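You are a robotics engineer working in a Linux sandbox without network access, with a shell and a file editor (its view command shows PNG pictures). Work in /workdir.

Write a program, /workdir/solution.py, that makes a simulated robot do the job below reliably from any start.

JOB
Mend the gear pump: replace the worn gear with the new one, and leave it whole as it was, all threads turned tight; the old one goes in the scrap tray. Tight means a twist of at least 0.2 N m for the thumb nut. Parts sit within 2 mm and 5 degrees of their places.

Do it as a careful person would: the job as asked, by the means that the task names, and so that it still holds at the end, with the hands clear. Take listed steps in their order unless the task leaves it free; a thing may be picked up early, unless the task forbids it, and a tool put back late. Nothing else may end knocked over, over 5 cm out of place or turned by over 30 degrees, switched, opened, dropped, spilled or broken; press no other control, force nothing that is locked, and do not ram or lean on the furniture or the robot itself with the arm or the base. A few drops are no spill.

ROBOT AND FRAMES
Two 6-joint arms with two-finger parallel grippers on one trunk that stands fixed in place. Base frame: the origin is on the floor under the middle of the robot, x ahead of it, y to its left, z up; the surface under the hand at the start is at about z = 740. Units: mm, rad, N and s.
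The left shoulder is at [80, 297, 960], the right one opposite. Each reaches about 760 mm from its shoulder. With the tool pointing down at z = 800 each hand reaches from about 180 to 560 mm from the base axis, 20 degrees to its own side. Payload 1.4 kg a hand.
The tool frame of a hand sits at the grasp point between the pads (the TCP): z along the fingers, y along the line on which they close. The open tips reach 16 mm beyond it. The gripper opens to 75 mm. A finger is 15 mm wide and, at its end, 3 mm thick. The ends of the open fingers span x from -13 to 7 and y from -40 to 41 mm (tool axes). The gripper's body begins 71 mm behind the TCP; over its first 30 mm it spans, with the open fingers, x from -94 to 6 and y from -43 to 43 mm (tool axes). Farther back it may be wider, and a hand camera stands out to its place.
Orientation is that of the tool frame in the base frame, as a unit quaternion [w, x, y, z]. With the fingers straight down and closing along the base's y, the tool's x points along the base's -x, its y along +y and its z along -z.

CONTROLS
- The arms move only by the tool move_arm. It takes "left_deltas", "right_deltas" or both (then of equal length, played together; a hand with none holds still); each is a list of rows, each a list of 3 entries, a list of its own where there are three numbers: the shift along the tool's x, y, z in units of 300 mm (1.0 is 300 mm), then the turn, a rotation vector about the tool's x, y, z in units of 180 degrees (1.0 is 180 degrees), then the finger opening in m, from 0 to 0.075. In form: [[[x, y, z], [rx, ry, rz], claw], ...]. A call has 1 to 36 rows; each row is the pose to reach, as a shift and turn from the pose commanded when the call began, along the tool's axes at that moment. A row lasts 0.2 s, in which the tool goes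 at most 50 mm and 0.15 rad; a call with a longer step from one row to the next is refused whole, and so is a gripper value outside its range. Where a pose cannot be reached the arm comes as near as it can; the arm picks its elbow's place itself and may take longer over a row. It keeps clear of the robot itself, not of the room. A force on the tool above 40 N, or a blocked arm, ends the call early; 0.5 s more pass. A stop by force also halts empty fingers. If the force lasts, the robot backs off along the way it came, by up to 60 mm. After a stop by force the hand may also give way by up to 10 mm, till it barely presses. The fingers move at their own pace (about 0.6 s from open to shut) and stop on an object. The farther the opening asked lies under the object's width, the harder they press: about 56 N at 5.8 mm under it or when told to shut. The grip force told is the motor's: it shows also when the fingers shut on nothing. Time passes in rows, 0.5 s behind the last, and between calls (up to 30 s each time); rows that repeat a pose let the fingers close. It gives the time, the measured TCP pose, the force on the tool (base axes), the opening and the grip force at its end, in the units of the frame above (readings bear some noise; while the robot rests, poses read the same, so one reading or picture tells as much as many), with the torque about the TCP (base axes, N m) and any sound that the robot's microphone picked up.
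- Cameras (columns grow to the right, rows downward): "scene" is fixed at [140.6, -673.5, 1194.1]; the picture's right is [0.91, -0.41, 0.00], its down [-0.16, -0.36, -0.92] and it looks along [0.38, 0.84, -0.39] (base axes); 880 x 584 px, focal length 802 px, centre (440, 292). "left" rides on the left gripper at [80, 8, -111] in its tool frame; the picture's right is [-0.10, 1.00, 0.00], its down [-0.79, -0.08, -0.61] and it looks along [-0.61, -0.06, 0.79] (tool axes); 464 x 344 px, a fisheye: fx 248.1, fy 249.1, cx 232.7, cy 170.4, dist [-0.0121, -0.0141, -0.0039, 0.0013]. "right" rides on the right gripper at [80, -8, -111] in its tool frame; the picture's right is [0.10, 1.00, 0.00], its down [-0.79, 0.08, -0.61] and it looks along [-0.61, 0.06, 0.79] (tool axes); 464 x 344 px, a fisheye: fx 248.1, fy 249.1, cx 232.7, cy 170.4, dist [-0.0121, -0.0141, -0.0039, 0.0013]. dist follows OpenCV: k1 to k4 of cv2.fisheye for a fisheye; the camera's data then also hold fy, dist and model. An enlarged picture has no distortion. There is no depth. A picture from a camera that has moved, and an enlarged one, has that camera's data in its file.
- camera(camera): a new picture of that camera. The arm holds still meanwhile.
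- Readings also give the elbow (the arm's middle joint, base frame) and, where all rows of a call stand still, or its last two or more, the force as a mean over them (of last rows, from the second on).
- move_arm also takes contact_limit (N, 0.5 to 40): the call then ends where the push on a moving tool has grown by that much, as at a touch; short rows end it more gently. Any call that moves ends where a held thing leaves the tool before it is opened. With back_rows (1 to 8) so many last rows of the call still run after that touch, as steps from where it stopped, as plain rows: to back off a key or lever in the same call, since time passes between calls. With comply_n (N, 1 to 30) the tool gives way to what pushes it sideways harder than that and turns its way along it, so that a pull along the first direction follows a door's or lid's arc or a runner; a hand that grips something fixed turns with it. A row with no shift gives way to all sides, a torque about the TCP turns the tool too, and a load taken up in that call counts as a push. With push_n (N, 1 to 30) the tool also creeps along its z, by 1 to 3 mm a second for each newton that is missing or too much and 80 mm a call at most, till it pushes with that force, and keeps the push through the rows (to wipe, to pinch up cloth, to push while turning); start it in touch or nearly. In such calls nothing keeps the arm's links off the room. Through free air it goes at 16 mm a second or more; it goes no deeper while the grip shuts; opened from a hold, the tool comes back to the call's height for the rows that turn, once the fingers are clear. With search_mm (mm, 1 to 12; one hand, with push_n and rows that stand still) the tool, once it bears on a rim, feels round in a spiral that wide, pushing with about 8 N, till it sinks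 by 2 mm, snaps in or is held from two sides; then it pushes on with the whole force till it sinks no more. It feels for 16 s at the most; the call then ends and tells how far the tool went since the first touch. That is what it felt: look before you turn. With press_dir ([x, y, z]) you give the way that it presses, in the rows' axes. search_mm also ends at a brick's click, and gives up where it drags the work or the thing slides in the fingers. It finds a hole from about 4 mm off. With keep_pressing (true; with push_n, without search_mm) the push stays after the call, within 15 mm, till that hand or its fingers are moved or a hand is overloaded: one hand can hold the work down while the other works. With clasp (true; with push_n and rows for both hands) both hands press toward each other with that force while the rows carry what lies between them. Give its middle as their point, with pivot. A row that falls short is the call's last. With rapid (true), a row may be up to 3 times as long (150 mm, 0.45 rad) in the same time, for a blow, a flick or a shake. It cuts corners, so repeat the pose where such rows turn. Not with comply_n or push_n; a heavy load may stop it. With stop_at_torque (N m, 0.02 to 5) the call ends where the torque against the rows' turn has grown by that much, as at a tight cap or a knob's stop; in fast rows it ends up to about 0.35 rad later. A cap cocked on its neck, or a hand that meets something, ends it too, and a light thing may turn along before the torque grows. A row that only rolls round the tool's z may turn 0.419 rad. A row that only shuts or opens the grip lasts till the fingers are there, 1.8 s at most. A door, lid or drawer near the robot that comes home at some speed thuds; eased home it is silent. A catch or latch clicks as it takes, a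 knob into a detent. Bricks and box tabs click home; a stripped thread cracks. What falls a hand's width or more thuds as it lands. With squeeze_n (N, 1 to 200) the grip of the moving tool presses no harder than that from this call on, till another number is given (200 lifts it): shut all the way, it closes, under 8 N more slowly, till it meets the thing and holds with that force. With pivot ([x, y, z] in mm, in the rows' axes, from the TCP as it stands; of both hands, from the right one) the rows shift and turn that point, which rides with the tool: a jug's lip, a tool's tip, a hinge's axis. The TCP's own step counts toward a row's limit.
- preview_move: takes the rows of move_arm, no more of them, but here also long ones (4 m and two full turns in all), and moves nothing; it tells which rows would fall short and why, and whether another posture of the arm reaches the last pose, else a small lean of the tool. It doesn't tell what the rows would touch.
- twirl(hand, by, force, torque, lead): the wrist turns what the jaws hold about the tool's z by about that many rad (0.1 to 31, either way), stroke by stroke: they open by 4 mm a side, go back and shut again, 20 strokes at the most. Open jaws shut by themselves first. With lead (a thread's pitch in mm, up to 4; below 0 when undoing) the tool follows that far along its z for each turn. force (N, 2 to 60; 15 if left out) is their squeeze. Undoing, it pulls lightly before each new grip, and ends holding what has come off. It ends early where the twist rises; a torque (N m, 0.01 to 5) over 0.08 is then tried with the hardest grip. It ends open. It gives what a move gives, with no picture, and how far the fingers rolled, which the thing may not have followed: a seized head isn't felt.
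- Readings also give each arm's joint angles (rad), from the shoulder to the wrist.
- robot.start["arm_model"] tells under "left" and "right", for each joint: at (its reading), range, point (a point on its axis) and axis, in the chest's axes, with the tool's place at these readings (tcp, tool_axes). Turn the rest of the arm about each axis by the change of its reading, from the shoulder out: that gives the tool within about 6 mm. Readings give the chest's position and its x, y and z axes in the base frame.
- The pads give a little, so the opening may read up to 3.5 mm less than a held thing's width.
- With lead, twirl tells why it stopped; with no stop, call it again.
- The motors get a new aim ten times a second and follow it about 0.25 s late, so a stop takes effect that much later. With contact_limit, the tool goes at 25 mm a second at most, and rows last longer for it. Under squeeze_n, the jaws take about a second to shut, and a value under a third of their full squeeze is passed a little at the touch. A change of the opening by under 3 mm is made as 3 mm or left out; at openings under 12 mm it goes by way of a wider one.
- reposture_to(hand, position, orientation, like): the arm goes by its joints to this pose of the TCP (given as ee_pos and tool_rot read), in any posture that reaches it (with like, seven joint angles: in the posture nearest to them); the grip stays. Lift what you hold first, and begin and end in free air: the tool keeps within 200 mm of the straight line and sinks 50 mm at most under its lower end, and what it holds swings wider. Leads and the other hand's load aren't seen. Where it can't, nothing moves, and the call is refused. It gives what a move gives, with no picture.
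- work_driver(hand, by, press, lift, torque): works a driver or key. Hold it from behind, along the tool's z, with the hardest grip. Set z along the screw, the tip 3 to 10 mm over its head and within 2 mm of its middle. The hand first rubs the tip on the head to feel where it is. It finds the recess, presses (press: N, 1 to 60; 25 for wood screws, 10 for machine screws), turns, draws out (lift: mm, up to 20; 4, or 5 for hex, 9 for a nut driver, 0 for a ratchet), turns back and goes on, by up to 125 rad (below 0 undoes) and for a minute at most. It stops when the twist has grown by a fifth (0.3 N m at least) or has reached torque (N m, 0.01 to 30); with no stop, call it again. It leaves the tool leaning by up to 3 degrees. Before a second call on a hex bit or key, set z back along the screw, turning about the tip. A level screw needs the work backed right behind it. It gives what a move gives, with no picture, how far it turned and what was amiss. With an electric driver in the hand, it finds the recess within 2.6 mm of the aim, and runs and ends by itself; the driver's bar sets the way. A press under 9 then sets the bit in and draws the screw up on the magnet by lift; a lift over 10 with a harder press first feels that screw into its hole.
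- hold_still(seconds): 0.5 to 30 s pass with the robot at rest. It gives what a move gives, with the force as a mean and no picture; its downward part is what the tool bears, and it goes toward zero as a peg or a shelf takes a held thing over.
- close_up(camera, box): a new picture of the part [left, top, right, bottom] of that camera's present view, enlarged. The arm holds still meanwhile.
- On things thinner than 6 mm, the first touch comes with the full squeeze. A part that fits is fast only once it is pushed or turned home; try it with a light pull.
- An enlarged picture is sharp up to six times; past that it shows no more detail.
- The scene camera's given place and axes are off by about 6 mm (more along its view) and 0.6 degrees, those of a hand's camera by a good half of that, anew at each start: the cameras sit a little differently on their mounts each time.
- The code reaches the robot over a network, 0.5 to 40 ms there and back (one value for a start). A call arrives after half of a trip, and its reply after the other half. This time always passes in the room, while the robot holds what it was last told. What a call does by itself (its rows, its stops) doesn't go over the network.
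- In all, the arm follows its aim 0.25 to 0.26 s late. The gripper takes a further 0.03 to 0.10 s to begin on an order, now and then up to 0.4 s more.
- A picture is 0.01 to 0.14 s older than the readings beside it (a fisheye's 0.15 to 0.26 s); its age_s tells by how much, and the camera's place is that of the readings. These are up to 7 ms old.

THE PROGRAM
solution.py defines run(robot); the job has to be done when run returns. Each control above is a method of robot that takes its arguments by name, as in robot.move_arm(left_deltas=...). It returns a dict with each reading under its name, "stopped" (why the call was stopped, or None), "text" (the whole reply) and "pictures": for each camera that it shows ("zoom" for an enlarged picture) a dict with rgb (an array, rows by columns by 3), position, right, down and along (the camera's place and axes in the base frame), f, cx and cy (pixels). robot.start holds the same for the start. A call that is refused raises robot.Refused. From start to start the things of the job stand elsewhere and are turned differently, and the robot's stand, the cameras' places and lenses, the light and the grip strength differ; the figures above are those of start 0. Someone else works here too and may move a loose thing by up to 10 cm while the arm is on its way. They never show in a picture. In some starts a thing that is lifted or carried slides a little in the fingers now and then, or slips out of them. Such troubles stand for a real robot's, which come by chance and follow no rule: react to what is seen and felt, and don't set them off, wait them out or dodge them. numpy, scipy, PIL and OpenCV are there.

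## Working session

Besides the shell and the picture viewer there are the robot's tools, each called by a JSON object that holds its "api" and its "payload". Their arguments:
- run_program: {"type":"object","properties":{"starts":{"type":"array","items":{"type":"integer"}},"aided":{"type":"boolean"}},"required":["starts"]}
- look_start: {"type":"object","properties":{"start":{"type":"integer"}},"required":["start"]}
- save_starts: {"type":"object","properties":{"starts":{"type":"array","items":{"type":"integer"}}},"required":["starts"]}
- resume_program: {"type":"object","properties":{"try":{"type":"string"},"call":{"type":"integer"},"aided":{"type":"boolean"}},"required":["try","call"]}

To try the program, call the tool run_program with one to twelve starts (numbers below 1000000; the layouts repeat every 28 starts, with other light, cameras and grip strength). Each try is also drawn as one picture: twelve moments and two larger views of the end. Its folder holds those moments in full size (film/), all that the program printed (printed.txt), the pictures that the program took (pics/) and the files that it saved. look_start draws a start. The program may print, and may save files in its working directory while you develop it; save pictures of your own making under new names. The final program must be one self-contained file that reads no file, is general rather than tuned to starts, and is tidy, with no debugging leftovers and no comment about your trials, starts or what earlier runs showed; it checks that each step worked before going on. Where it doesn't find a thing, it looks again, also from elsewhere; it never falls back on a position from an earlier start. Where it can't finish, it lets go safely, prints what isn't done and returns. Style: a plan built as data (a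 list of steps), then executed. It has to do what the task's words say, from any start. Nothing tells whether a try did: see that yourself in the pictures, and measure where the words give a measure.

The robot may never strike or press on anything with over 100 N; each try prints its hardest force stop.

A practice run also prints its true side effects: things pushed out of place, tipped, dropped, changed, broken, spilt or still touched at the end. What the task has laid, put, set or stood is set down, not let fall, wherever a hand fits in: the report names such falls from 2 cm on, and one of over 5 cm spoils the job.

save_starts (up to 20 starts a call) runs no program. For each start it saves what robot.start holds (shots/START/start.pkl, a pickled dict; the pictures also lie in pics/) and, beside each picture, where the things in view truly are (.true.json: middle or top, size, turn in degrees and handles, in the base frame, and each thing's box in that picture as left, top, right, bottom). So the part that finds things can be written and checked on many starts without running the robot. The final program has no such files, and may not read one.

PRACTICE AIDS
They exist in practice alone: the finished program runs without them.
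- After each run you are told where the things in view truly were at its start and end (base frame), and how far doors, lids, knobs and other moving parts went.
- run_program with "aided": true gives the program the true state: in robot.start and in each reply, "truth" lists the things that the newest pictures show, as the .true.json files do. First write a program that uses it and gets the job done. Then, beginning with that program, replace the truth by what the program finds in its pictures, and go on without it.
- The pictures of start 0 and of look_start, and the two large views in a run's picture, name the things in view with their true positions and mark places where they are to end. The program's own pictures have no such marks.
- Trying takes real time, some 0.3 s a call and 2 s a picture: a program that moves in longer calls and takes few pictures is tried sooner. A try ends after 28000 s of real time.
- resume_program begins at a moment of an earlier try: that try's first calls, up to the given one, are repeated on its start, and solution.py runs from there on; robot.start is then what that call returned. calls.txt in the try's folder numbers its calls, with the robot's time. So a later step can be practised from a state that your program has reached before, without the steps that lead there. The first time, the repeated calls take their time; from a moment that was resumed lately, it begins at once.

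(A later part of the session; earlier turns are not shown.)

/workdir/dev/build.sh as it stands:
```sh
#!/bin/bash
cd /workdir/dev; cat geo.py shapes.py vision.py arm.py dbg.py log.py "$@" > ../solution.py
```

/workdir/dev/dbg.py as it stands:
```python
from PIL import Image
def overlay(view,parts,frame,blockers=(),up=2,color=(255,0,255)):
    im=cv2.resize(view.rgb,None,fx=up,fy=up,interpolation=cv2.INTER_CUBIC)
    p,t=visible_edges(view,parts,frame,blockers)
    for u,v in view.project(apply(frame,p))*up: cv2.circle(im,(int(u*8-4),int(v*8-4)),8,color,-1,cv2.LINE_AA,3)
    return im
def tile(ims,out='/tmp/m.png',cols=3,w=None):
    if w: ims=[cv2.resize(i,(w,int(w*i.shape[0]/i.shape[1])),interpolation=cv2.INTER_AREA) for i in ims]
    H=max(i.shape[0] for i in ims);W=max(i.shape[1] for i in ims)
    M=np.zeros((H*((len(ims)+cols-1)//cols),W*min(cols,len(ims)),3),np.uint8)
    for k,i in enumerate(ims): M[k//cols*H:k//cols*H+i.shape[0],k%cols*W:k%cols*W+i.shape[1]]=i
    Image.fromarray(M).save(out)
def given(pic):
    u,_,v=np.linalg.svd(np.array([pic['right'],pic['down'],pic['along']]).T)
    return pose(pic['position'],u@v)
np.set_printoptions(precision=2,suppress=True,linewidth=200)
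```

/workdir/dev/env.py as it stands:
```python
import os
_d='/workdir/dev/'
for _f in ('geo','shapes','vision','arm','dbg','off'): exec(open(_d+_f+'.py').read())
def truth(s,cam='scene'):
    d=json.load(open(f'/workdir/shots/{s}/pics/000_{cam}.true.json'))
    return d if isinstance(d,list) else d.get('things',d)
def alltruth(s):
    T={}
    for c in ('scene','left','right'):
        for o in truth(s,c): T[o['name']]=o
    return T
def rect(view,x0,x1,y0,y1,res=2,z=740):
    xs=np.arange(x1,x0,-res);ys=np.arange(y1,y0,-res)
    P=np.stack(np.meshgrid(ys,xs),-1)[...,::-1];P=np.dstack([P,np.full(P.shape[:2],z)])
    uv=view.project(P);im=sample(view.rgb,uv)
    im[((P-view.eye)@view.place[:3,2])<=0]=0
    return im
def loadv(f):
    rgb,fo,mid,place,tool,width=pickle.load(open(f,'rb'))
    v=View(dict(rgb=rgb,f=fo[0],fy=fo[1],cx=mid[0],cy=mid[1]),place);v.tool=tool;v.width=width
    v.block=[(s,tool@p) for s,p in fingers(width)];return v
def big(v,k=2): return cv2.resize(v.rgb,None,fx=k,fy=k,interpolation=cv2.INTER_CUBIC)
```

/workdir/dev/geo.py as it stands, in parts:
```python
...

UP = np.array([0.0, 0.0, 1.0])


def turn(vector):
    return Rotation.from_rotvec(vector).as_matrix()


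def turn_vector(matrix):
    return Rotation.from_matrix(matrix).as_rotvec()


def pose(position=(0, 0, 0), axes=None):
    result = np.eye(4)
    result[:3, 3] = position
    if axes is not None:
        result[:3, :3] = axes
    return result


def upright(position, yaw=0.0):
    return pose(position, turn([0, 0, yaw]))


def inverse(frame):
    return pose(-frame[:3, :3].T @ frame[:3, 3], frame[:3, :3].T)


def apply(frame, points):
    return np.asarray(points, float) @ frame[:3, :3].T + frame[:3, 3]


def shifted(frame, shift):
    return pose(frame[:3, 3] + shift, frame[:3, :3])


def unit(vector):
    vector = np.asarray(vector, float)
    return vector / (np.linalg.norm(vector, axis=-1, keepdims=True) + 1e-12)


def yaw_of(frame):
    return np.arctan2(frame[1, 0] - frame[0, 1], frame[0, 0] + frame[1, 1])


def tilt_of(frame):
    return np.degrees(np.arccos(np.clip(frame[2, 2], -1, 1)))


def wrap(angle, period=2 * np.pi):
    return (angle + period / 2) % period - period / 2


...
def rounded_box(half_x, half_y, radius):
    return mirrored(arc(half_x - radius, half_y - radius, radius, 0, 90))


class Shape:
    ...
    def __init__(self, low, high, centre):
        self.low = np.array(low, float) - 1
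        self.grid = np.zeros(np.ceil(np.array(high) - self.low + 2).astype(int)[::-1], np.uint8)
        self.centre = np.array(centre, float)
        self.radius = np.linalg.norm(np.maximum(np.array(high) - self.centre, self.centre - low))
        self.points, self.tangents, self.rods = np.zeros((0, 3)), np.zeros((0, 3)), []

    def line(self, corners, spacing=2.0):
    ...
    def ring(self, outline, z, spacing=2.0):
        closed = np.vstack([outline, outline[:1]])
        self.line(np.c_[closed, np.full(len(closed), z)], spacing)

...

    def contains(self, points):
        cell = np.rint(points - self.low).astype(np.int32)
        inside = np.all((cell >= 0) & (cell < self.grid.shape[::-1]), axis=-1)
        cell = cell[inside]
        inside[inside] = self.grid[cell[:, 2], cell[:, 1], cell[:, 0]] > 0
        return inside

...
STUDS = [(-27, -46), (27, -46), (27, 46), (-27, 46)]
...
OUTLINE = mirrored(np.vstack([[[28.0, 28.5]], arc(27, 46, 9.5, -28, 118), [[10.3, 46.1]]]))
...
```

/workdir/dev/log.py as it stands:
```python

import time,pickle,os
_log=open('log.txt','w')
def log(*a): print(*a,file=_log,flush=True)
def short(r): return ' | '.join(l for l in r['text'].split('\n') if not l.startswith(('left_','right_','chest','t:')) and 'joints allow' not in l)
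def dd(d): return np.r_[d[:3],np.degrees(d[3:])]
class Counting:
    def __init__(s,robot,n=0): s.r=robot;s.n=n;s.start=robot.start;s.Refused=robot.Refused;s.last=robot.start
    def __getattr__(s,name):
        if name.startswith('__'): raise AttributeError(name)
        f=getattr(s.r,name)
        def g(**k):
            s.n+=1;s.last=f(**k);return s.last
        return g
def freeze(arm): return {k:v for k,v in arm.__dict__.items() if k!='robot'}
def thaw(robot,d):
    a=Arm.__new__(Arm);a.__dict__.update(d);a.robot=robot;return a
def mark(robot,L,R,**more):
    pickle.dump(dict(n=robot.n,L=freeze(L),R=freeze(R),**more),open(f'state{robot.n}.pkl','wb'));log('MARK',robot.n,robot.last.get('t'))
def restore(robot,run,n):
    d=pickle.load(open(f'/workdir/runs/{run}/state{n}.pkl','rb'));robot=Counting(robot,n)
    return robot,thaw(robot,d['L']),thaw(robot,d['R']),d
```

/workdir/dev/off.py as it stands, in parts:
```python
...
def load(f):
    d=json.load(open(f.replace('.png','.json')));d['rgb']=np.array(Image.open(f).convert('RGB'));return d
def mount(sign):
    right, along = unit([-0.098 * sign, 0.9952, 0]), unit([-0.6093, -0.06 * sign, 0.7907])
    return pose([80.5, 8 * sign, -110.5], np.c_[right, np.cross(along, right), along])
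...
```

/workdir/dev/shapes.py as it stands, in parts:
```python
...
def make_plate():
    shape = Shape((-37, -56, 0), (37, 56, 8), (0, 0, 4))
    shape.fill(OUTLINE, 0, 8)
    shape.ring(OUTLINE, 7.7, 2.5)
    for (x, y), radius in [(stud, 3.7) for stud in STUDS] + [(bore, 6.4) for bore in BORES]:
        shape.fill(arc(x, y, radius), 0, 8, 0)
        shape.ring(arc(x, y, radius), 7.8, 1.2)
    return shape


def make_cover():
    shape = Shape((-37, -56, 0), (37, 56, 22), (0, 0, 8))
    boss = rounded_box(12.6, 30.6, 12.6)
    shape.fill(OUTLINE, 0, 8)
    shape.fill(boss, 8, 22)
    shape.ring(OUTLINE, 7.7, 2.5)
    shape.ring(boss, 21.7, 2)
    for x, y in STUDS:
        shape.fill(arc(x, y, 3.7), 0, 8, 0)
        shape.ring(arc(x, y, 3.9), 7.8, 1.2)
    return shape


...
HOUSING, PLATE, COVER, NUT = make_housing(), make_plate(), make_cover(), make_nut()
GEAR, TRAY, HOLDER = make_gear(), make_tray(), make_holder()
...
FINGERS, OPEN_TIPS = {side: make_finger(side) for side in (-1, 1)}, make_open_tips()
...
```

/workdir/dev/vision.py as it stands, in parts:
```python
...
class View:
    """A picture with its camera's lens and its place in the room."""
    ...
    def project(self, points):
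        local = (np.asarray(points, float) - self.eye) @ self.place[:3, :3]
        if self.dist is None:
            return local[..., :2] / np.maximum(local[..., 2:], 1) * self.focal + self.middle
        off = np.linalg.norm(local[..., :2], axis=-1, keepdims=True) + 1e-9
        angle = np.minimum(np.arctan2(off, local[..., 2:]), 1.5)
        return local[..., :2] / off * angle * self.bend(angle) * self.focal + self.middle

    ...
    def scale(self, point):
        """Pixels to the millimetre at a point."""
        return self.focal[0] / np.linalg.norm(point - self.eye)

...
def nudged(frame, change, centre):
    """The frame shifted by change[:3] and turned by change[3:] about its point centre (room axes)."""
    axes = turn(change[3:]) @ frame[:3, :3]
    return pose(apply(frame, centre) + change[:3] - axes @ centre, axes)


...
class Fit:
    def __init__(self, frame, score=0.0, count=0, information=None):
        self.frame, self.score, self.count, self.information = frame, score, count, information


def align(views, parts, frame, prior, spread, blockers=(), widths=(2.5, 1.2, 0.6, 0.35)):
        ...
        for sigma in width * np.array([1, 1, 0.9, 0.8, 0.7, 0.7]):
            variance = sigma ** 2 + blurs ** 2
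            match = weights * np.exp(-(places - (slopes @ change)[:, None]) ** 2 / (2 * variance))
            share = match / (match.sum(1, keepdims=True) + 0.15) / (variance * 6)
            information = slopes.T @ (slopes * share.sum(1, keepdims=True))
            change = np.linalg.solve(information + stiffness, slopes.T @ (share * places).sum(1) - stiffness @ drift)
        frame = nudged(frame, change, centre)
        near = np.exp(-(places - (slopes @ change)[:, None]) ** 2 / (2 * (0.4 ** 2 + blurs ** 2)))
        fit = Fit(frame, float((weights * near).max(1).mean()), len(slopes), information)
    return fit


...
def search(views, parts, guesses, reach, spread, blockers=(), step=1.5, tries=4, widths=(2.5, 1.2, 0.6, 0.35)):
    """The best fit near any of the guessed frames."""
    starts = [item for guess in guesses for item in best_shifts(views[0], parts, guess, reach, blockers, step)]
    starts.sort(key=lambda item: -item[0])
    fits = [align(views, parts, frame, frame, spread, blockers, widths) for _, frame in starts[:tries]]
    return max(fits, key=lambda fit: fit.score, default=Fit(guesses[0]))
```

View /tmp/m.png

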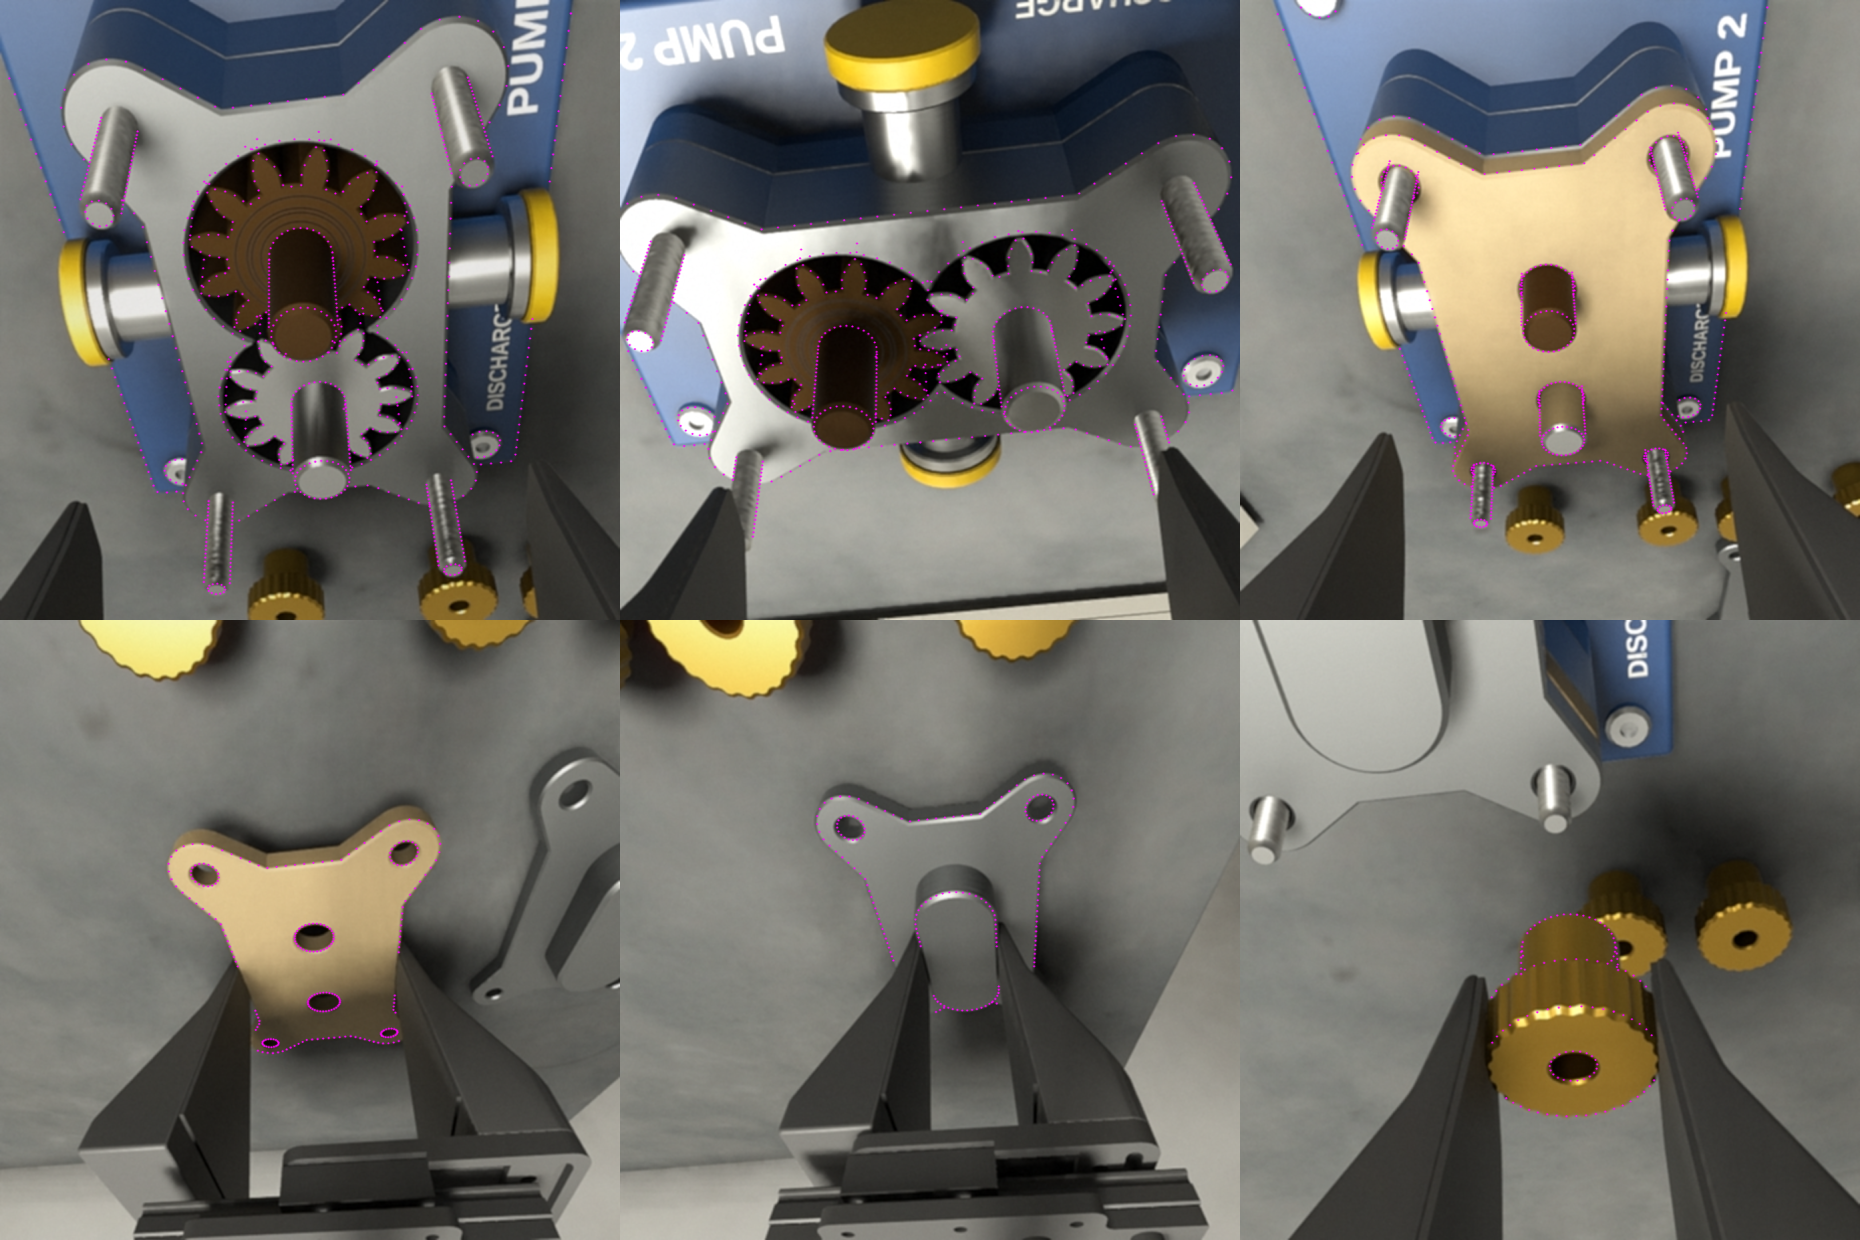

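```bash
cd /workdir; python3 - <<'E'
s=open('dev/shapes.py').read()
s=s.replace('''    shape.ring(boss, 21.7, 2)
''','''    shape.ring(OUTLINE, 0.3, 3)
    shape.ring(boss, 21.7, 2)
    shape.ring(rounded_box(13, 31, 13), 8.1, 2)
''')
s=s.replace('''    shape.ring(OUTLINE, 7.7, 2.5)
    for (x, y), radius''','''    shape.ring(OUTLINE, 7.7, 2.5)
    shape.ring(OUTLINE, 0.3, 3)
    for (x, y), radius''')
s+='''

def box_points(low, high, counts):
    return np.stack(np.meshgrid(*[np.linspace(*ends) for ends in zip(low, high, counts)]), -1).reshape(-1, 3)


def hand_points(opening):
    """Points on the outside of the hand, in tool axes; those of its body and camera lie a little beyond it."""
    points = [box_points((-98, -52, -100), (12, 52, -50), (6, 6, 2)), box_points((55, -32, -140), (106, 32, -88), (3, 4, 3))]
    for z, back, outer in ((16, -4, 3), (7, -12, 4.5), (-4, -20, 6.5), (-16, -29, 10), (-28, -38, 15), (-40, -64, 19), (-52, -90, 24)):
        finger = box_points((back, opening / 2, z), (6.5, opening / 2 + outer, z), (int(3 - back / 10), 2, 1))
        points += [finger, finger * [1, -1, 1]]
    return np.vstack(points)
'''
open('dev/shapes.py','w').write(s)

s=open('dev/geo.py').read()
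s=s.replace('''        self.low = np.array(low, float) - 1
''','''        self.box = np.array([low, high], float)
        self.low = self.box[0] - 1
''')
s=s.replace('''    def contains(self''','''    def distance(self, points):
        """How far the points lie from the box around the shape."""
        beyond = np.abs(points - self.box.mean(0)) - np.ptp(self.box, axis=0) / 2
        return np.linalg.norm(np.maximum(beyond, 0), axis=-1) + np.minimum(beyond.max(-1), 0)

    def contains(self''')
open('dev/geo.py','w').write(s)
E
cat > dev/arm.py <<'E'


# ---------------------------------------------------------------- arms

class Trouble(Exception):
    """Something did not go as planned."""


def tool_pose(point, yaw, pitch=0.0, depth=0.0):
    """The tool pointing down at a point, depth beyond its TCP, with the wrist tipped by pitch to its camera's side."""
    axes = turn([0, 0, yaw]) @ turn([0, -pitch, 0]) @ np.diag([-1.0, 1.0, -1.0])
    return pose(point - depth * axes[:, 2], axes)


def difference(to, since):
    return np.r_[to[:3, 3] - since[:3, 3], turn_vector(to[:3, :3] @ since[:3, :3].T)]


def displaced(frame, change):
    return pose(frame[:3, 3] + change[:3], turn(change[3:]) @ frame[:3, :3])


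def nearest_on(way, frame):
    """The pose on a way of poses that is nearest to frame."""
    weights, poses = np.array([1, 1, 1, 60, 60, 60]) ** 2, []
    for start, end in zip(way, way[1:]):
        step = difference(end, start)
        share = (difference(frame, start) * weights) @ step / ((step * weights) @ step + 1e-9)
        poses.append(displaced(start, np.clip(share, 0, 1) * step))
    return min(poses, key=lambda item: difference(frame, item) ** 2 @ weights)


class Arm:
    """One arm. Its motors' readings are off from the true pose; sights of a landmark correct them.

    The error has lasting offsets and a passing play, each of the six joints and of the place, and
    three entries for the landmark's own place and yaw. The trim makes up for sag and friction.
    """

    OFFSETS = np.r_[np.radians([0.7, 1.0, 1.2, 2.5, 2.0, 4.0]), 4.0, 4.0, 5.0]
    PLAY = np.r_[np.radians([0.15, 0.1, 0.15, 0.4, 0.3, 0.3]), 0.5, 0.5, 0.5]

    def __init__(self, robot, side):
        self.robot, self.side = robot, side
        self.sign = 1 if side == "left" else -1
        self.base = np.array([60.0, 300.0 * self.sign, robot.start["chest position"][2]])
        right, along = unit([-0.098 * self.sign, 0.9952, 0]), unit([-0.6093, -0.06 * self.sign, 0.7907])
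        self.mount = pose([80.5, 8 * self.sign, -110.5], np.c_[right, np.cross(along, right), along])
        self.lens = robot.start["pictures"][side]
        self.take_readings(robot.start)
        self.command, self.opening = self.read, min(self.width, 75.0)
        self.trim = self.bare_trim = np.zeros(6)
        self.held = self.hold = self.landmark = None
        self.error = np.zeros(21)
        self.doubt = np.diag(np.r_[self.OFFSETS, self.PLAY, 0, 0, 0] ** 2)
        self.seen_from = self.read
        self.learn(self.sensitivity(self.read, self.read[:3, 3]), np.zeros(6), np.diag([6.0, 6, 6, 9, 9, 9]) ** 2)

    def take_readings(self, reply):
        w, *xyz = reply[self.side + "_tool_rot"]
        self.read = pose(reply[self.side + "_ee_pos"], Rotation.from_quat([*xyz, w]).as_matrix())
        self.force = np.array(reply[self.side + "_force"], float)
        self.torque = np.array(reply[self.side + "_torque"], float)
        self.width = float(reply[self.side + "_gripper_width"])

    def links(self, read):
        """Axes and points of the joints at a pose, and how far (mm) that pose lies within the arm's limits."""
        x, _, z = read[:3, :3].T
        wrist = read[:3, 3] - 44 * x - 166.4 * z
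        out = unit((wrist - self.base) * [1, 1, 0])
        across = cross(UP, out)
        swing = unit(cross(z, across))
        pitch = wrist - 74 * cross(across, swing)
        shoulder = self.base + 20 * out
        span = np.linalg.norm(pitch - shoulder)
        slope = np.arctan2((pitch - shoulder) @ UP, (pitch - shoulder) @ out)
        slope += np.arccos(np.clip((264 ** 2 + span ** 2 - 252.3 ** 2) / (2 * 264 * span), -1, 1))
        elbow = shoulder + 264 * (np.cos(slope) * out + np.sin(slope) * UP)
        bend = np.arctan2(cross(pitch - elbow, wrist - pitch) @ across, (pitch - elbow) @ (wrist - pitch)) - 0.24
        roll = np.arctan2(cross(x, -swing) @ z, -x @ swing)
        slack = min(516.3 - span, span - 150, (1.536 - abs(bend)) * 150, (2.059 - abs(roll)) * 100)
        axes, points = [UP, across, across, across, swing, z], [self.base, shoulder, elbow, pitch, wrist, wrist]
        return np.array(axes), np.array(points), slack

    def sensitivity(self, read, point):
        axes, points, _ = self.links(read)
        slopes = np.hstack([np.vstack([np.cross(axes, point - points).T, axes.T]), np.eye(6, 3)])
        return np.hstack([slopes, slopes, np.zeros((6, 3))])

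    def true_for(self, read):
        return displaced(read, self.sensitivity(read, read[:3, 3]) @ self.error)

    def read_for(self, true):
        read = true
        for _ in range(3):
            read = displaced(true, -self.sensitivity(read, read[:3, 3]) @ self.error)
        return read

    @property
    def tool(self):
        return self.true_for(self.read)

    @property
    def aim(self):
        return self.true_for(displaced(self.command, -self.trim))

    def slack(self, true):
        return self.links(self.read_for(true))[2]

    def bearing(self, point):
        return np.arctan2(point[1] - self.base[1], point[0] - self.base[0])

    def heading(self, frame):
        """The hand's yaw, counted within the range of its wrist."""
        middle = self.bearing(frame[:3, 3])
        return middle + wrap(np.arctan2(-frame[0, 1], frame[1, 1]) - middle)

    def within_reach(self, true, margin=5):
        inward = unit((self.base - true[:3, 3]) * [1, 1, 0])
        tries = (shifted(true, inward * step) for step in range(0, 300, 6))
        return next((item for item in tries if self.slack(item) > margin), true)

    def learn(self, slopes, miss, noise):
        moved = difference(self.read, self.seen_from)
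        kept = np.exp(-(np.linalg.norm(moved[:3]) + 200 * np.linalg.norm(moved[3:])) / 400 - 0.15)
        fade = np.r_[np.ones(9), np.full(9, kept), np.ones(3)]
        self.doubt = self.doubt * np.outer(fade, fade) + np.diag(np.r_[np.zeros(9), self.PLAY ** 2, 0, 0, 0] * (1 - fade ** 2))
        miss = miss + slopes @ (self.error * (1 - fade))
        gain = self.doubt @ slopes.T @ np.linalg.inv(slopes @ self.doubt @ slopes.T + noise)
        self.error = self.error * fade + gain @ miss
        self.doubt = self.doubt - gain @ slopes @ self.doubt
        self.seen_from = self.read

    def set_landmark(self, frame):
        self.landmark = upright([*frame[:2, 3], TABLE], yaw_of(frame))
        self.doubt[18:, :] = self.doubt[:, 18:] = 0
        self.doubt[18:, 18:] = np.diag([40.0, 40.0, 0.3]) ** 2

    def anchor(self, fit):
        """Corrects the arm, and the landmark's place, from a fit of the landmark."""
        point = apply(fit.frame, fit.centre)
        miss = np.r_[apply(self.landmark, fit.centre) - point, difference(self.landmark, fit.frame)[3:]]
        noise = np.linalg.inv(fit.information + np.eye(6) * 1e-3) + np.diag(np.r_[0.1, 0.1, 0.15, [0.002] * 3] ** 2)
        slopes = self.sensitivity(self.read, point)
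        slopes[[0, 1, 5], [18, 19, 20]] = -1
        self.learn(slopes, miss, noise)
        x, y, yaw = self.error[18:]
        self.landmark = nudged(self.landmark, np.array([x, y, 0, 0, 0, yaw]), fit.centre)
        self.error[18:] = 0

    def send(self, commands, opening=None, **options):
        """Plays poses of the motors, one a row; returns why they were cut short, if they were."""
        self.opening = self.opening if opening is None else float(np.clip(opening, 0, 75))
        for first in range(0, len(commands), 36):
            way = [self.command] + commands[first:first + 36]
            steps = [inverse(self.command) @ command for command in way[1:]]
            rows = [[list(step[:3, 3] / 300), list(turn_vector(step[:3, :3]) / np.pi), self.opening / 1000] for step in steps]
            reply = self.robot.move_arm(**{self.side + "_deltas": rows}, **options)
            self.take_readings(reply)
            if reply["stopped"] or "approached as far as" in reply["text"]:
                log('   STOP', self.side, short(reply)[:330])  #DEV
                self.command = nearest_on(way, displaced(self.read, self.trim))
                return reply["stopped"] or "out of reach"
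            self.command = way[-1]
        return None

    def way(self, start, end, pace=30, depth=0, swing=0.14):
        """True poses, a row apart, that take the point at depth along a straight line."""
        points = [apply(frame, [0, 0, depth]) for frame in (start, end)]
        yaws = [self.heading(frame) for frame in (start, end)]
        tips = [turn([0, 0, -yaw]) @ frame[:3, :3] for yaw, frame in zip(yaws, (start, end))]
        tipping = turn_vector(tips[1] @ tips[0].T)
        angle = np.hypot(yaws[1] - yaws[0], np.linalg.norm(tipping))
        count = int(np.ceil(max(np.linalg.norm(points[1] - points[0]) / pace, angle / swing, 1e-3)))
        poses = []
        for share in np.arange(1, count + 1) / count:
            axes = turn([0, 0, yaws[0] + share * (yaws[1] - yaws[0])]) @ turn(share * tipping) @ tips[0]
            poses.append(pose(points[0] + share * (points[1] - points[0]) - depth * axes[:, 2], axes))
        return poses

    def move(self, *targets, opening=None, pace=30, depth=0, swing=0.14, **options):
        poses = [self.aim]
        for target in targets:
            poses += self.way(poses[-1], target, pace, depth, swing)
        rows = [displaced(self.read_for(frame), self.trim) for frame in poses[1:]]
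        return self.send(rows + rows[-1:], opening, **options)

    def settle(self, *targets, within=1.5, height=2.0, tries=5, **options):
        """Moves through free air and works off what sag and friction leave of the way."""
        stopped = self.move(*targets, **options)
        goal = self.read_for(targets[-1])
        for count in range(tries + 1):
            miss = difference(goal, self.read)
            near = max(np.linalg.norm(miss[:2]), np.linalg.norm(miss[3:]) * 50) < within and abs(miss[2]) < height
            if stopped or near or count == tries:
                break
            self.trim = self.trim + 0.7 * miss / max(1, np.linalg.norm(miss[:3]) / 25, np.linalg.norm(miss[3:]) / 0.1)
            stopped = self.send([displaced(goal, self.trim)])
        if not near: log('   unsettled', count, dd(miss), 'trim', dd(self.trim))  #DEV
        return stopped

    def pause(self, seconds=0.5):
        self.take_readings(self.robot.hold_still(seconds=seconds))

    def grip(self, opening):
        return self.send([self.command], opening)

    def wide_view(self):
        return View(self.robot.camera(camera=self.side)["pictures"][self.side], self.tool @ self.mount)

    def close_view(self, points, margin):
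        """An enlarged picture of some points in the room, with a margin (mm) about them."""
        place = self.tool @ self.mount
        lens = View(self.lens, place)
        pixels, border = lens.project(points), margin * lens.scale(points.mean(0))
        size = np.array(lens.rgb.shape[1::-1])
        low = np.clip(pixels.min(0) - border, 0, size - 40)
        high = np.clip(pixels.max(0) + border, low + 40, size)
        return View(self.robot.close_up(camera=self.side, box=[*map(int, low), *map(int, high)])["pictures"]["zoom"], place)

    def fingers(self):
        return [(shape, self.tool @ place) for shape, place in fingers(self.width)]

    def calibrate(self):
        """Finds how the camera sits on its mount from the open fingertips; returns how well they were seen."""
        view = self.close_view(apply(self.tool, OPEN_TIPS.points), 10)
        view = View({"rgb": view.rgb, "f": view.focal[0], "cx": view.middle[0], "cy": view.middle[1]}, self.mount)
        fit = search([view], [(OPEN_TIPS, pose())], [pose()], 16, [6, 6, 6, 0.2, 0.2, 0.2], step=1)
        if fit.score > 0.6:
            self.mount = inverse(fit.frame) @ self.mount
        log('calibrate', self.side, round(fit.score, 2), self.mount[:3, 3])  #DEV
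        return fit.score > 0.6
E
python3 - <<'E'
s=open('/workdir/dev/geo.py').read()
s=s.replace('''UP = np.array([0.0, 0.0, 1.0])
''','''UP = np.array([0.0, 0.0, 1.0])
TABLE = 740.0
''')
s=s.replace('''def unit(vector):''','''def raised(frame, rise):
    return shifted(frame, rise * UP)


def cross(a, b):
    return np.array([a[1] * b[2] - a[2] * b[1], a[2] * b[0] - a[0] * b[2], a[0] * b[1] - a[1] * b[0]])


def unit(vector):''')
open('/workdir/dev/geo.py','w').write(s)
s=open('/workdir/dev/vision.py').read()
s=s.replace('''    def __init__(self, frame, score=0.0, count=0, information=None):
        self.frame, self.score, self.count, self.information = frame, score, count, information''','''    def __init__(self, frame, score=0.0, count=0, centre=None, information=None):
        self.frame, self.score, self.count, self.centre, self.information = frame, score, count, centre, information''')
s=s.replace("len(slopes), information)","len(slopes), centre, information)")
open('/workdir/dev/vision.py','w').write(s)
E
cat > /tmp/a.py <<'E'
exec(open('/workdir/dev/env.py').read())
print(tool_pose(np.zeros(3),0,.26)[:3,:3], np.diag([-1,1,-1])@turn([0,-.26,0]))
for s in range(28):
    T=alltruth(s);g=T['new gear'];c=np.array(T['pump cover']['centre'])
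    h=T.get('gear holder');t=T.get('scrap tray');l=T.get('leaflet')
    def d(sh,o): return sh.distance(apply(inverse(upright([*o['centre'][:2],740],np.radians(o['yaw']))),[*g['centre'][:2],750])) if o else -1
    print(s,c[:2],'gear',g['centre'],g['tilt'],g['yaw'],'rL %.0f rR %.0f'%(np.hypot(g['centre'][0]-60,g['centre'][1]-300),np.hypot(g['centre'][0]-60,g['centre'][1]+300)),'holder %.0f tray %.0f pump %.0f'%(d(HOLDER,h),d(TRAY,t),d(HOUSING,dict(centre=c,yaw=0))),'tray',t and (t['centre'][:2],t['yaw']),'leaf',l and (l['centre'][:2],l['yaw']))
E
python3 /tmp/a.py
```

```text
[[-0.97  0.    0.26]
 [ 0.    1.    0.  ]
 [-0.26  0.   -0.97]] [[-0.97  0.    0.26]
 [ 0.    1.    0.  ]
 [-0.26  0.   -0.97]]
0 [438. 230.] gear [500.0, 56.0, 768.0] 0 -120.0 rL 503 rR 566 holder 56 tray 140 pump 94 tray ([538.0, -150.0], -90.0) leaf ([685.0, 147.0], -90.0)
1 [538. 230.] gear [437.0, 202.0, 768.0] 0 -20.0 rL 390 rR 628 holder 111 tray -1 pump 46 tray None leaf None
2 [538. 180.] gear [591.0, 17.0, 768.0] 0 73.0 rL 602 rR 618 holder 47 tray -1 pump 83 tray None leaf None
3 [488. 230.] gear [341.0, 135.0, 768.0] 0 -134.0 rL 326 rR 518 holder 105 tray 170 pump 93 tray ([570.0, 57.0], 98.0) leaf None
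4 [538. 130.] gear [446.0, -186.0, 768.0] 0 -23.0 rL 621 rR 402 holder 46 tray -1 pump 239 tray None leaf None
5 [538. 130.] gear [453.0, -130.0, 768.0] 0 123.0 rL 583 rR 428 holder 39 tray 107 pump 182 tray ([617.0, -112.0], -101.0) leaf None
6 [438. 180.] gear [555.0, 65.0, 768.0] 0 100.0 rL 548 rR 615 holder 111 tray 199 pump 71 tray ([538.0, -200.0], -90.0) leaf ([718.0, 160.0], -91.0)
7 [438. 280.] gear [288.0, 190.0, 759.0] 121 2.0 rL 253 rR 540 holder 56 tray 300 pump 96 tray ([538.0, -100.0], -90.0) leaf ([650.0, 286.0], -82.0)
8 [388. 180.] gear [268.0, 235.0, 768.0] 0 -164.0 rL 218 rR 574 holder 194 tray 406 pump 65 tray ([488.0, -200.0], -90.0) leaf ([608.0, 106.0], -92.0)
9 [488.  80.] gear [384.0, -228.0, 768.0] 0 108.0 rL 619 rR 332 holder 58 tray 144 pump 233 tray ([575.0, -135.0], 91.0) leaf None
10 [538. 180.] gear [525.0, -28.0, 759.0] 121 147.0 rL 569 rR 539 holder 57 tray -1 pump 128 tray None leaf None
11 [538. 230.] gear [639.0, 52.0, 768.0] 0 165.0 rL 630 rR 678 holder 95 tray -1 pump 108 tray None leaf None
12 [488. 180.] gear [405.0, -205.0, 768.0] 0 -75.0 rL 612 rR 358 holder 78 tray 132 pump 306 tray ([588.0, -200.0], -90.0) leaf ([678.0, 134.0], -89.0)
13 [538. 230.] gear [423.0, 179.0, 759.0] 121 15.0 rL 383 rR 601 holder 57 tray -1 pump 60 tray None leaf None
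14 [388. 280.] gear [283.0, 145.0, 768.0] 0 -27.0 rL 272 rR 498 holder 59 tray 236 pump 74 tray ([488.0, -100.0], -90.0) leaf ([597.0, 271.0], -74.0)
15 [438. 280.] gear [298.0, 132.0, 768.0] 0 128.0 rL 291 rR 493 holder 94 tray 252 pump 109 tray ([538.0, -100.0], -90.0) leaf ([636.0, 200.0], -84.0)
16 [438. 180.] gear [549.0, 27.0, 768.0] 0 -121.0 rL 560 rR 588 holder 105 tray 161 pump 92 tray ([538.0, -200.0], -90.0) leaf ([709.0, 99.0], -88.0)
17 [488. 230.] gear [571.0, 81.0, 768.0] 0 83.0 rL 556 rR 637 holder 77 tray 165 pump 74 tray ([588.0, -150.0], -90.0) leaf None
18 [538. 130.] gear [612.0, -96.0, 759.0] 121 -142.0 rL 679 rR 588 holder 56 tray -1 pump 147 tray None leaf None
19 [438. 280.] gear [501.0, 140.0, 768.0] 0 -162.0 rL 469 rR 623 holder 57 tray 174 pump 61 tray ([538.0, -100.0], -90.0) leaf None
20 [488. 230.] gear [386.0, 133.0, 768.0] 0 -87.0 rL 366 rR 542 holder 62 tray 264 pump 50 tray ([588.0, -150.0], -90.0) leaf None
21 [488. 130.] gear [521.0, -256.0, 768.0] 0 71.0 rL 722 rR 463 holder 75 tray 86 pump 306 tray ([581.0, -98.0], 109.0) leaf None
22 [538. 130.] gear [434.0, -24.0, 759.0] 121 75.0 rL 495 rR 465 holder 54 tray -1 pump 89 tray None leaf None
23 [438. 180.] gear [464.0, -16.0, 765.0] 38 11.0 rL 513 rR 494 holder 28 tray 120 pump 116 tray ([538.0, -200.0], -90.0) leaf ([638.0, 159.0], -80.0)
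24 [488. 180.] gear [337.0, 111.0, 765.0] 38 -163.0 rL 335 rR 496 holder 26 tray 316 pump 96 tray ([588.0, -200.0], -90.0) leaf ([700.0, 115.0], -107.0)
25 [488. 130.] gear [597.0, -161.0, 768.0] 0 -21.0 rL 708 rR 555 holder 103 tray 49 pump 218 tray ([576.0, -47.0], -88.0) leaf None
26 [538. 230.] gear [449.0, 104.0, 768.0] 0 80.0 rL 436 rR 561 holder 43 tray -1 pump 57 tray None leaf None
27 [438. 230.] gear [342.0, 123.0, 768.0] 0 -56.0 rL 333 rR 508 holder 53 tray 253 pump 49 tray ([538.0, -150.0], -90.0) leaf ([682.0, 179.0], -79.0)
```

```bash
cd /workdir; cat > /tmp/a.py <<'E'
exec(open('/workdir/dev/env.py').read())
for s in range(28):
    class Rb: start=pickle.load(open(f'/workdir/shots/{s}/start.pkl','rb'))
    o=[s]
    for side in('left','right'):
        A=Arm(Rb,side);o+=[A.read[:3,3].round(),'yaw %.0f tilt %.0f slack %.0f w %.0f'%(np.degrees(A.heading(A.read)),180-tilt_of(A.read),A.slack(A.read),A.width)]
    print(*o,Rb.start['chest position'])
E
python3 /tmp/a.py | awk 'NR<7 || NR%3==0'
cat > /tmp/e.py <<'E'
def keep(v,arm,tag):
    pickle.dump(dict(rgb=v.rgb,focal=v.focal,middle=v.middle,dist=v.dist,place=v.place,tool=arm.tool,read=arm.read,width=arm.width),open(f'{tag}.pkl','wb'))
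def run(robot):
    L=Arm(robot,'left');R=Arm(robot,'right');D=np.radians
    T={o['name']:o for o in robot.start['truth']};P=pose([*T['pump cover']['centre'][:2],740])
    R.move(tool_pose([260,-330,980],0,D(15)),opening=75);R.pause();R.calibrate()
    L.move(tool_pose([290,420,980],0,D(15)),opening=75);L.pause();L.calibrate()
    for k,y in enumerate((300,120)):
        L.move(tool_pose([320,y,1000],0,D(10)),opening=0);L.pause();keep(L.wide_view(),L,f'first{k}')
    parts=BODY+NUTS;L.set_landmark(shifted(P,[5,5,0]));pts=box_points((-55,-80,0),(55,80,82),(2,2,2))
    for k,(d,y) in enumerate((([-50,0,170],0),([-40,70,130],-1.1),([-40,-70,130],.9),([-20,0,120],0))):
        L.move(L.within_reach(tool_pose(apply(L.landmark,d),y,D(15))),opening=75);L.pause()
        v=L.close_view(apply(L.landmark,pts),25 if k==0 else 5);keep(v,L,f'pump{k}')
        fit=search([v],parts,[L.landmark@upright([0,0,0],a) for a in ((-.1,0,.1) if k==0 else (0,))],36 if k==0 else 14,[8,8,8,4,4,4],L.fingers(),step=2,widths=(4,2.5,1.5,1,0.6,0.35))
        b=L.tool;L.anchor(fit);log(f'sight {fit.score:.2f} {fit.count} corr',dd(difference(L.tool,b)),'pump off',dd(difference(L.landmark,P)))
    L.move(raised(L.tool,60),opening=0)
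    for k,(x,y,yaw) in enumerate(((260,450,0),(260,250,0),(260,50,0),(260,-120,0),(400,-30,0),(420,150,0),(420,350,0))):
        L.move(L.within_reach(tool_pose([x,y,1000],yaw,D(5))));L.pause();keep(L.wide_view(),L,f'wide{k}')
E
cat > dev/x.py <<'E'
NUTS=[(NUT,pose([x,y,58])) for x,y in STUDS]
BODY=[(HOUSING,pose()),(PLATE,pose([0,0,42])),(COVER,pose([0,0,50]))]
E
dev/build.sh x.py /tmp/e.py
```

```text
0 [294. 264. 984.] yaw -0 tilt 0 slack 30 w 75 [272.   9. 984.] yaw 0 tilt 0 slack 10 w 75 [0.0, 0.1, 959.9]
1 [ 311.  244. 1020.] yaw 0 tilt 0 slack 8 w 75 [273.  -3. 985.] yaw 0 tilt 0 slack 13 w 75 [0.1, -0.0, 960.2]
2 [294. 263. 985.] yaw -0 tilt 0 slack 30 w 75 [270. -50. 985.] yaw 0 tilt 1 slack 23 w 75 [0.0, 0.0, 960.0]
3 [254. 302. 984.] yaw -0 tilt 0 slack 29 w 75 [273.  -1. 984.] yaw 0 tilt 0 slack 12 w 75 [0.2, -0.2, 960.2]
4 [237. 487. 995.] yaw 0 tilt 1 slack 24 w 75 [267. -50. 984.] yaw 0 tilt 1 slack 20 w 75 [-0.2, 0.1, 960.0]
5 [ 321.  231. 1009.] yaw -0 tilt 0 slack 13 w 75 [268. -51. 984.] yaw 0 tilt 0 slack 23 w 75 [-0.1, 0.0, 960.0]
8 [301. 256. 984.] yaw -0 tilt 0 slack 31 w 75 [268. -45. 986.] yaw 0 tilt 0 slack 22 w 75 [-0.0, -0.2, 960.0]
11 [302. 254. 984.] yaw -0 tilt 0 slack 30 w 75 [273.  -2. 985.] yaw 0 tilt 0 slack 13 w 75 [-0.1, -0.0, 960.0]
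14 [299. 387. 984.] yaw -0 tilt 0 slack 30 w 75 [271.  25. 985.] yaw 0 tilt 0 slack 4 w 75 [-0.0, 0.2, 960.2]
17 [285. 272. 984.] yaw -0 tilt 0 slack 30 w 75 [ 271.  -25. 1007.] yaw 0 tilt 0 slack 3 w 75 [-0.0, 0.0, 960.0]
20 [272. 286. 984.] yaw -0 tilt 0 slack 30 w 75 [270.  -4. 984.] yaw 0 tilt 1 slack 10 w 75 [0.1, 0.1, 960.0]
23 [322. 229. 984.] yaw -0 tilt 0 slack 29 w 75 [268. -53. 984.] yaw 0 tilt 0 slack 23 w 75 [0.2, 0.2, 960.1]
26 [293. 306. 985.] yaw -0 tilt 1 slack 31 w 75 [269. -38. 985.] yaw 0 tilt 0 slack 20 w 75 [-0.1, -0.1, 960.1]
```

```bash
cd /workdir; ls; ls dev runs | head -80; wc -l dev/*.py; cat dev/build.sh
```

```text
dev
pics
runs
shots
solution.py
start0
dev:
arm.py
base.py
build.sh
cam.py
dbg.py
env.py
geo.py
log.py
mont.py
off.py
shapes.py
vision.py
x.py

runs:
002_start0
004_start0
005_start21
005_start26
005_start7
006_start0
006_start14
006_start4
007_start21
008_start0
009_start0
010_start0
011_start0
012_start0
012_start14
013_start0
013_start17
013_start9
  232 dev/arm.py
   24 dev/base.py
   46 dev/cam.py
   16 dev/dbg.py
   22 dev/env.py
  164 dev/geo.py
   22 dev/log.py
   10 dev/mont.py
    8 dev/off.py
  140 dev/shapes.py
  180 dev/vision.py
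    2 dev/x.py
  866 total
#!/bin/bash
cd /workdir/dev; cat geo.py shapes.py vision.py arm.py dbg.py log.py "$@" > ../solution.py
```

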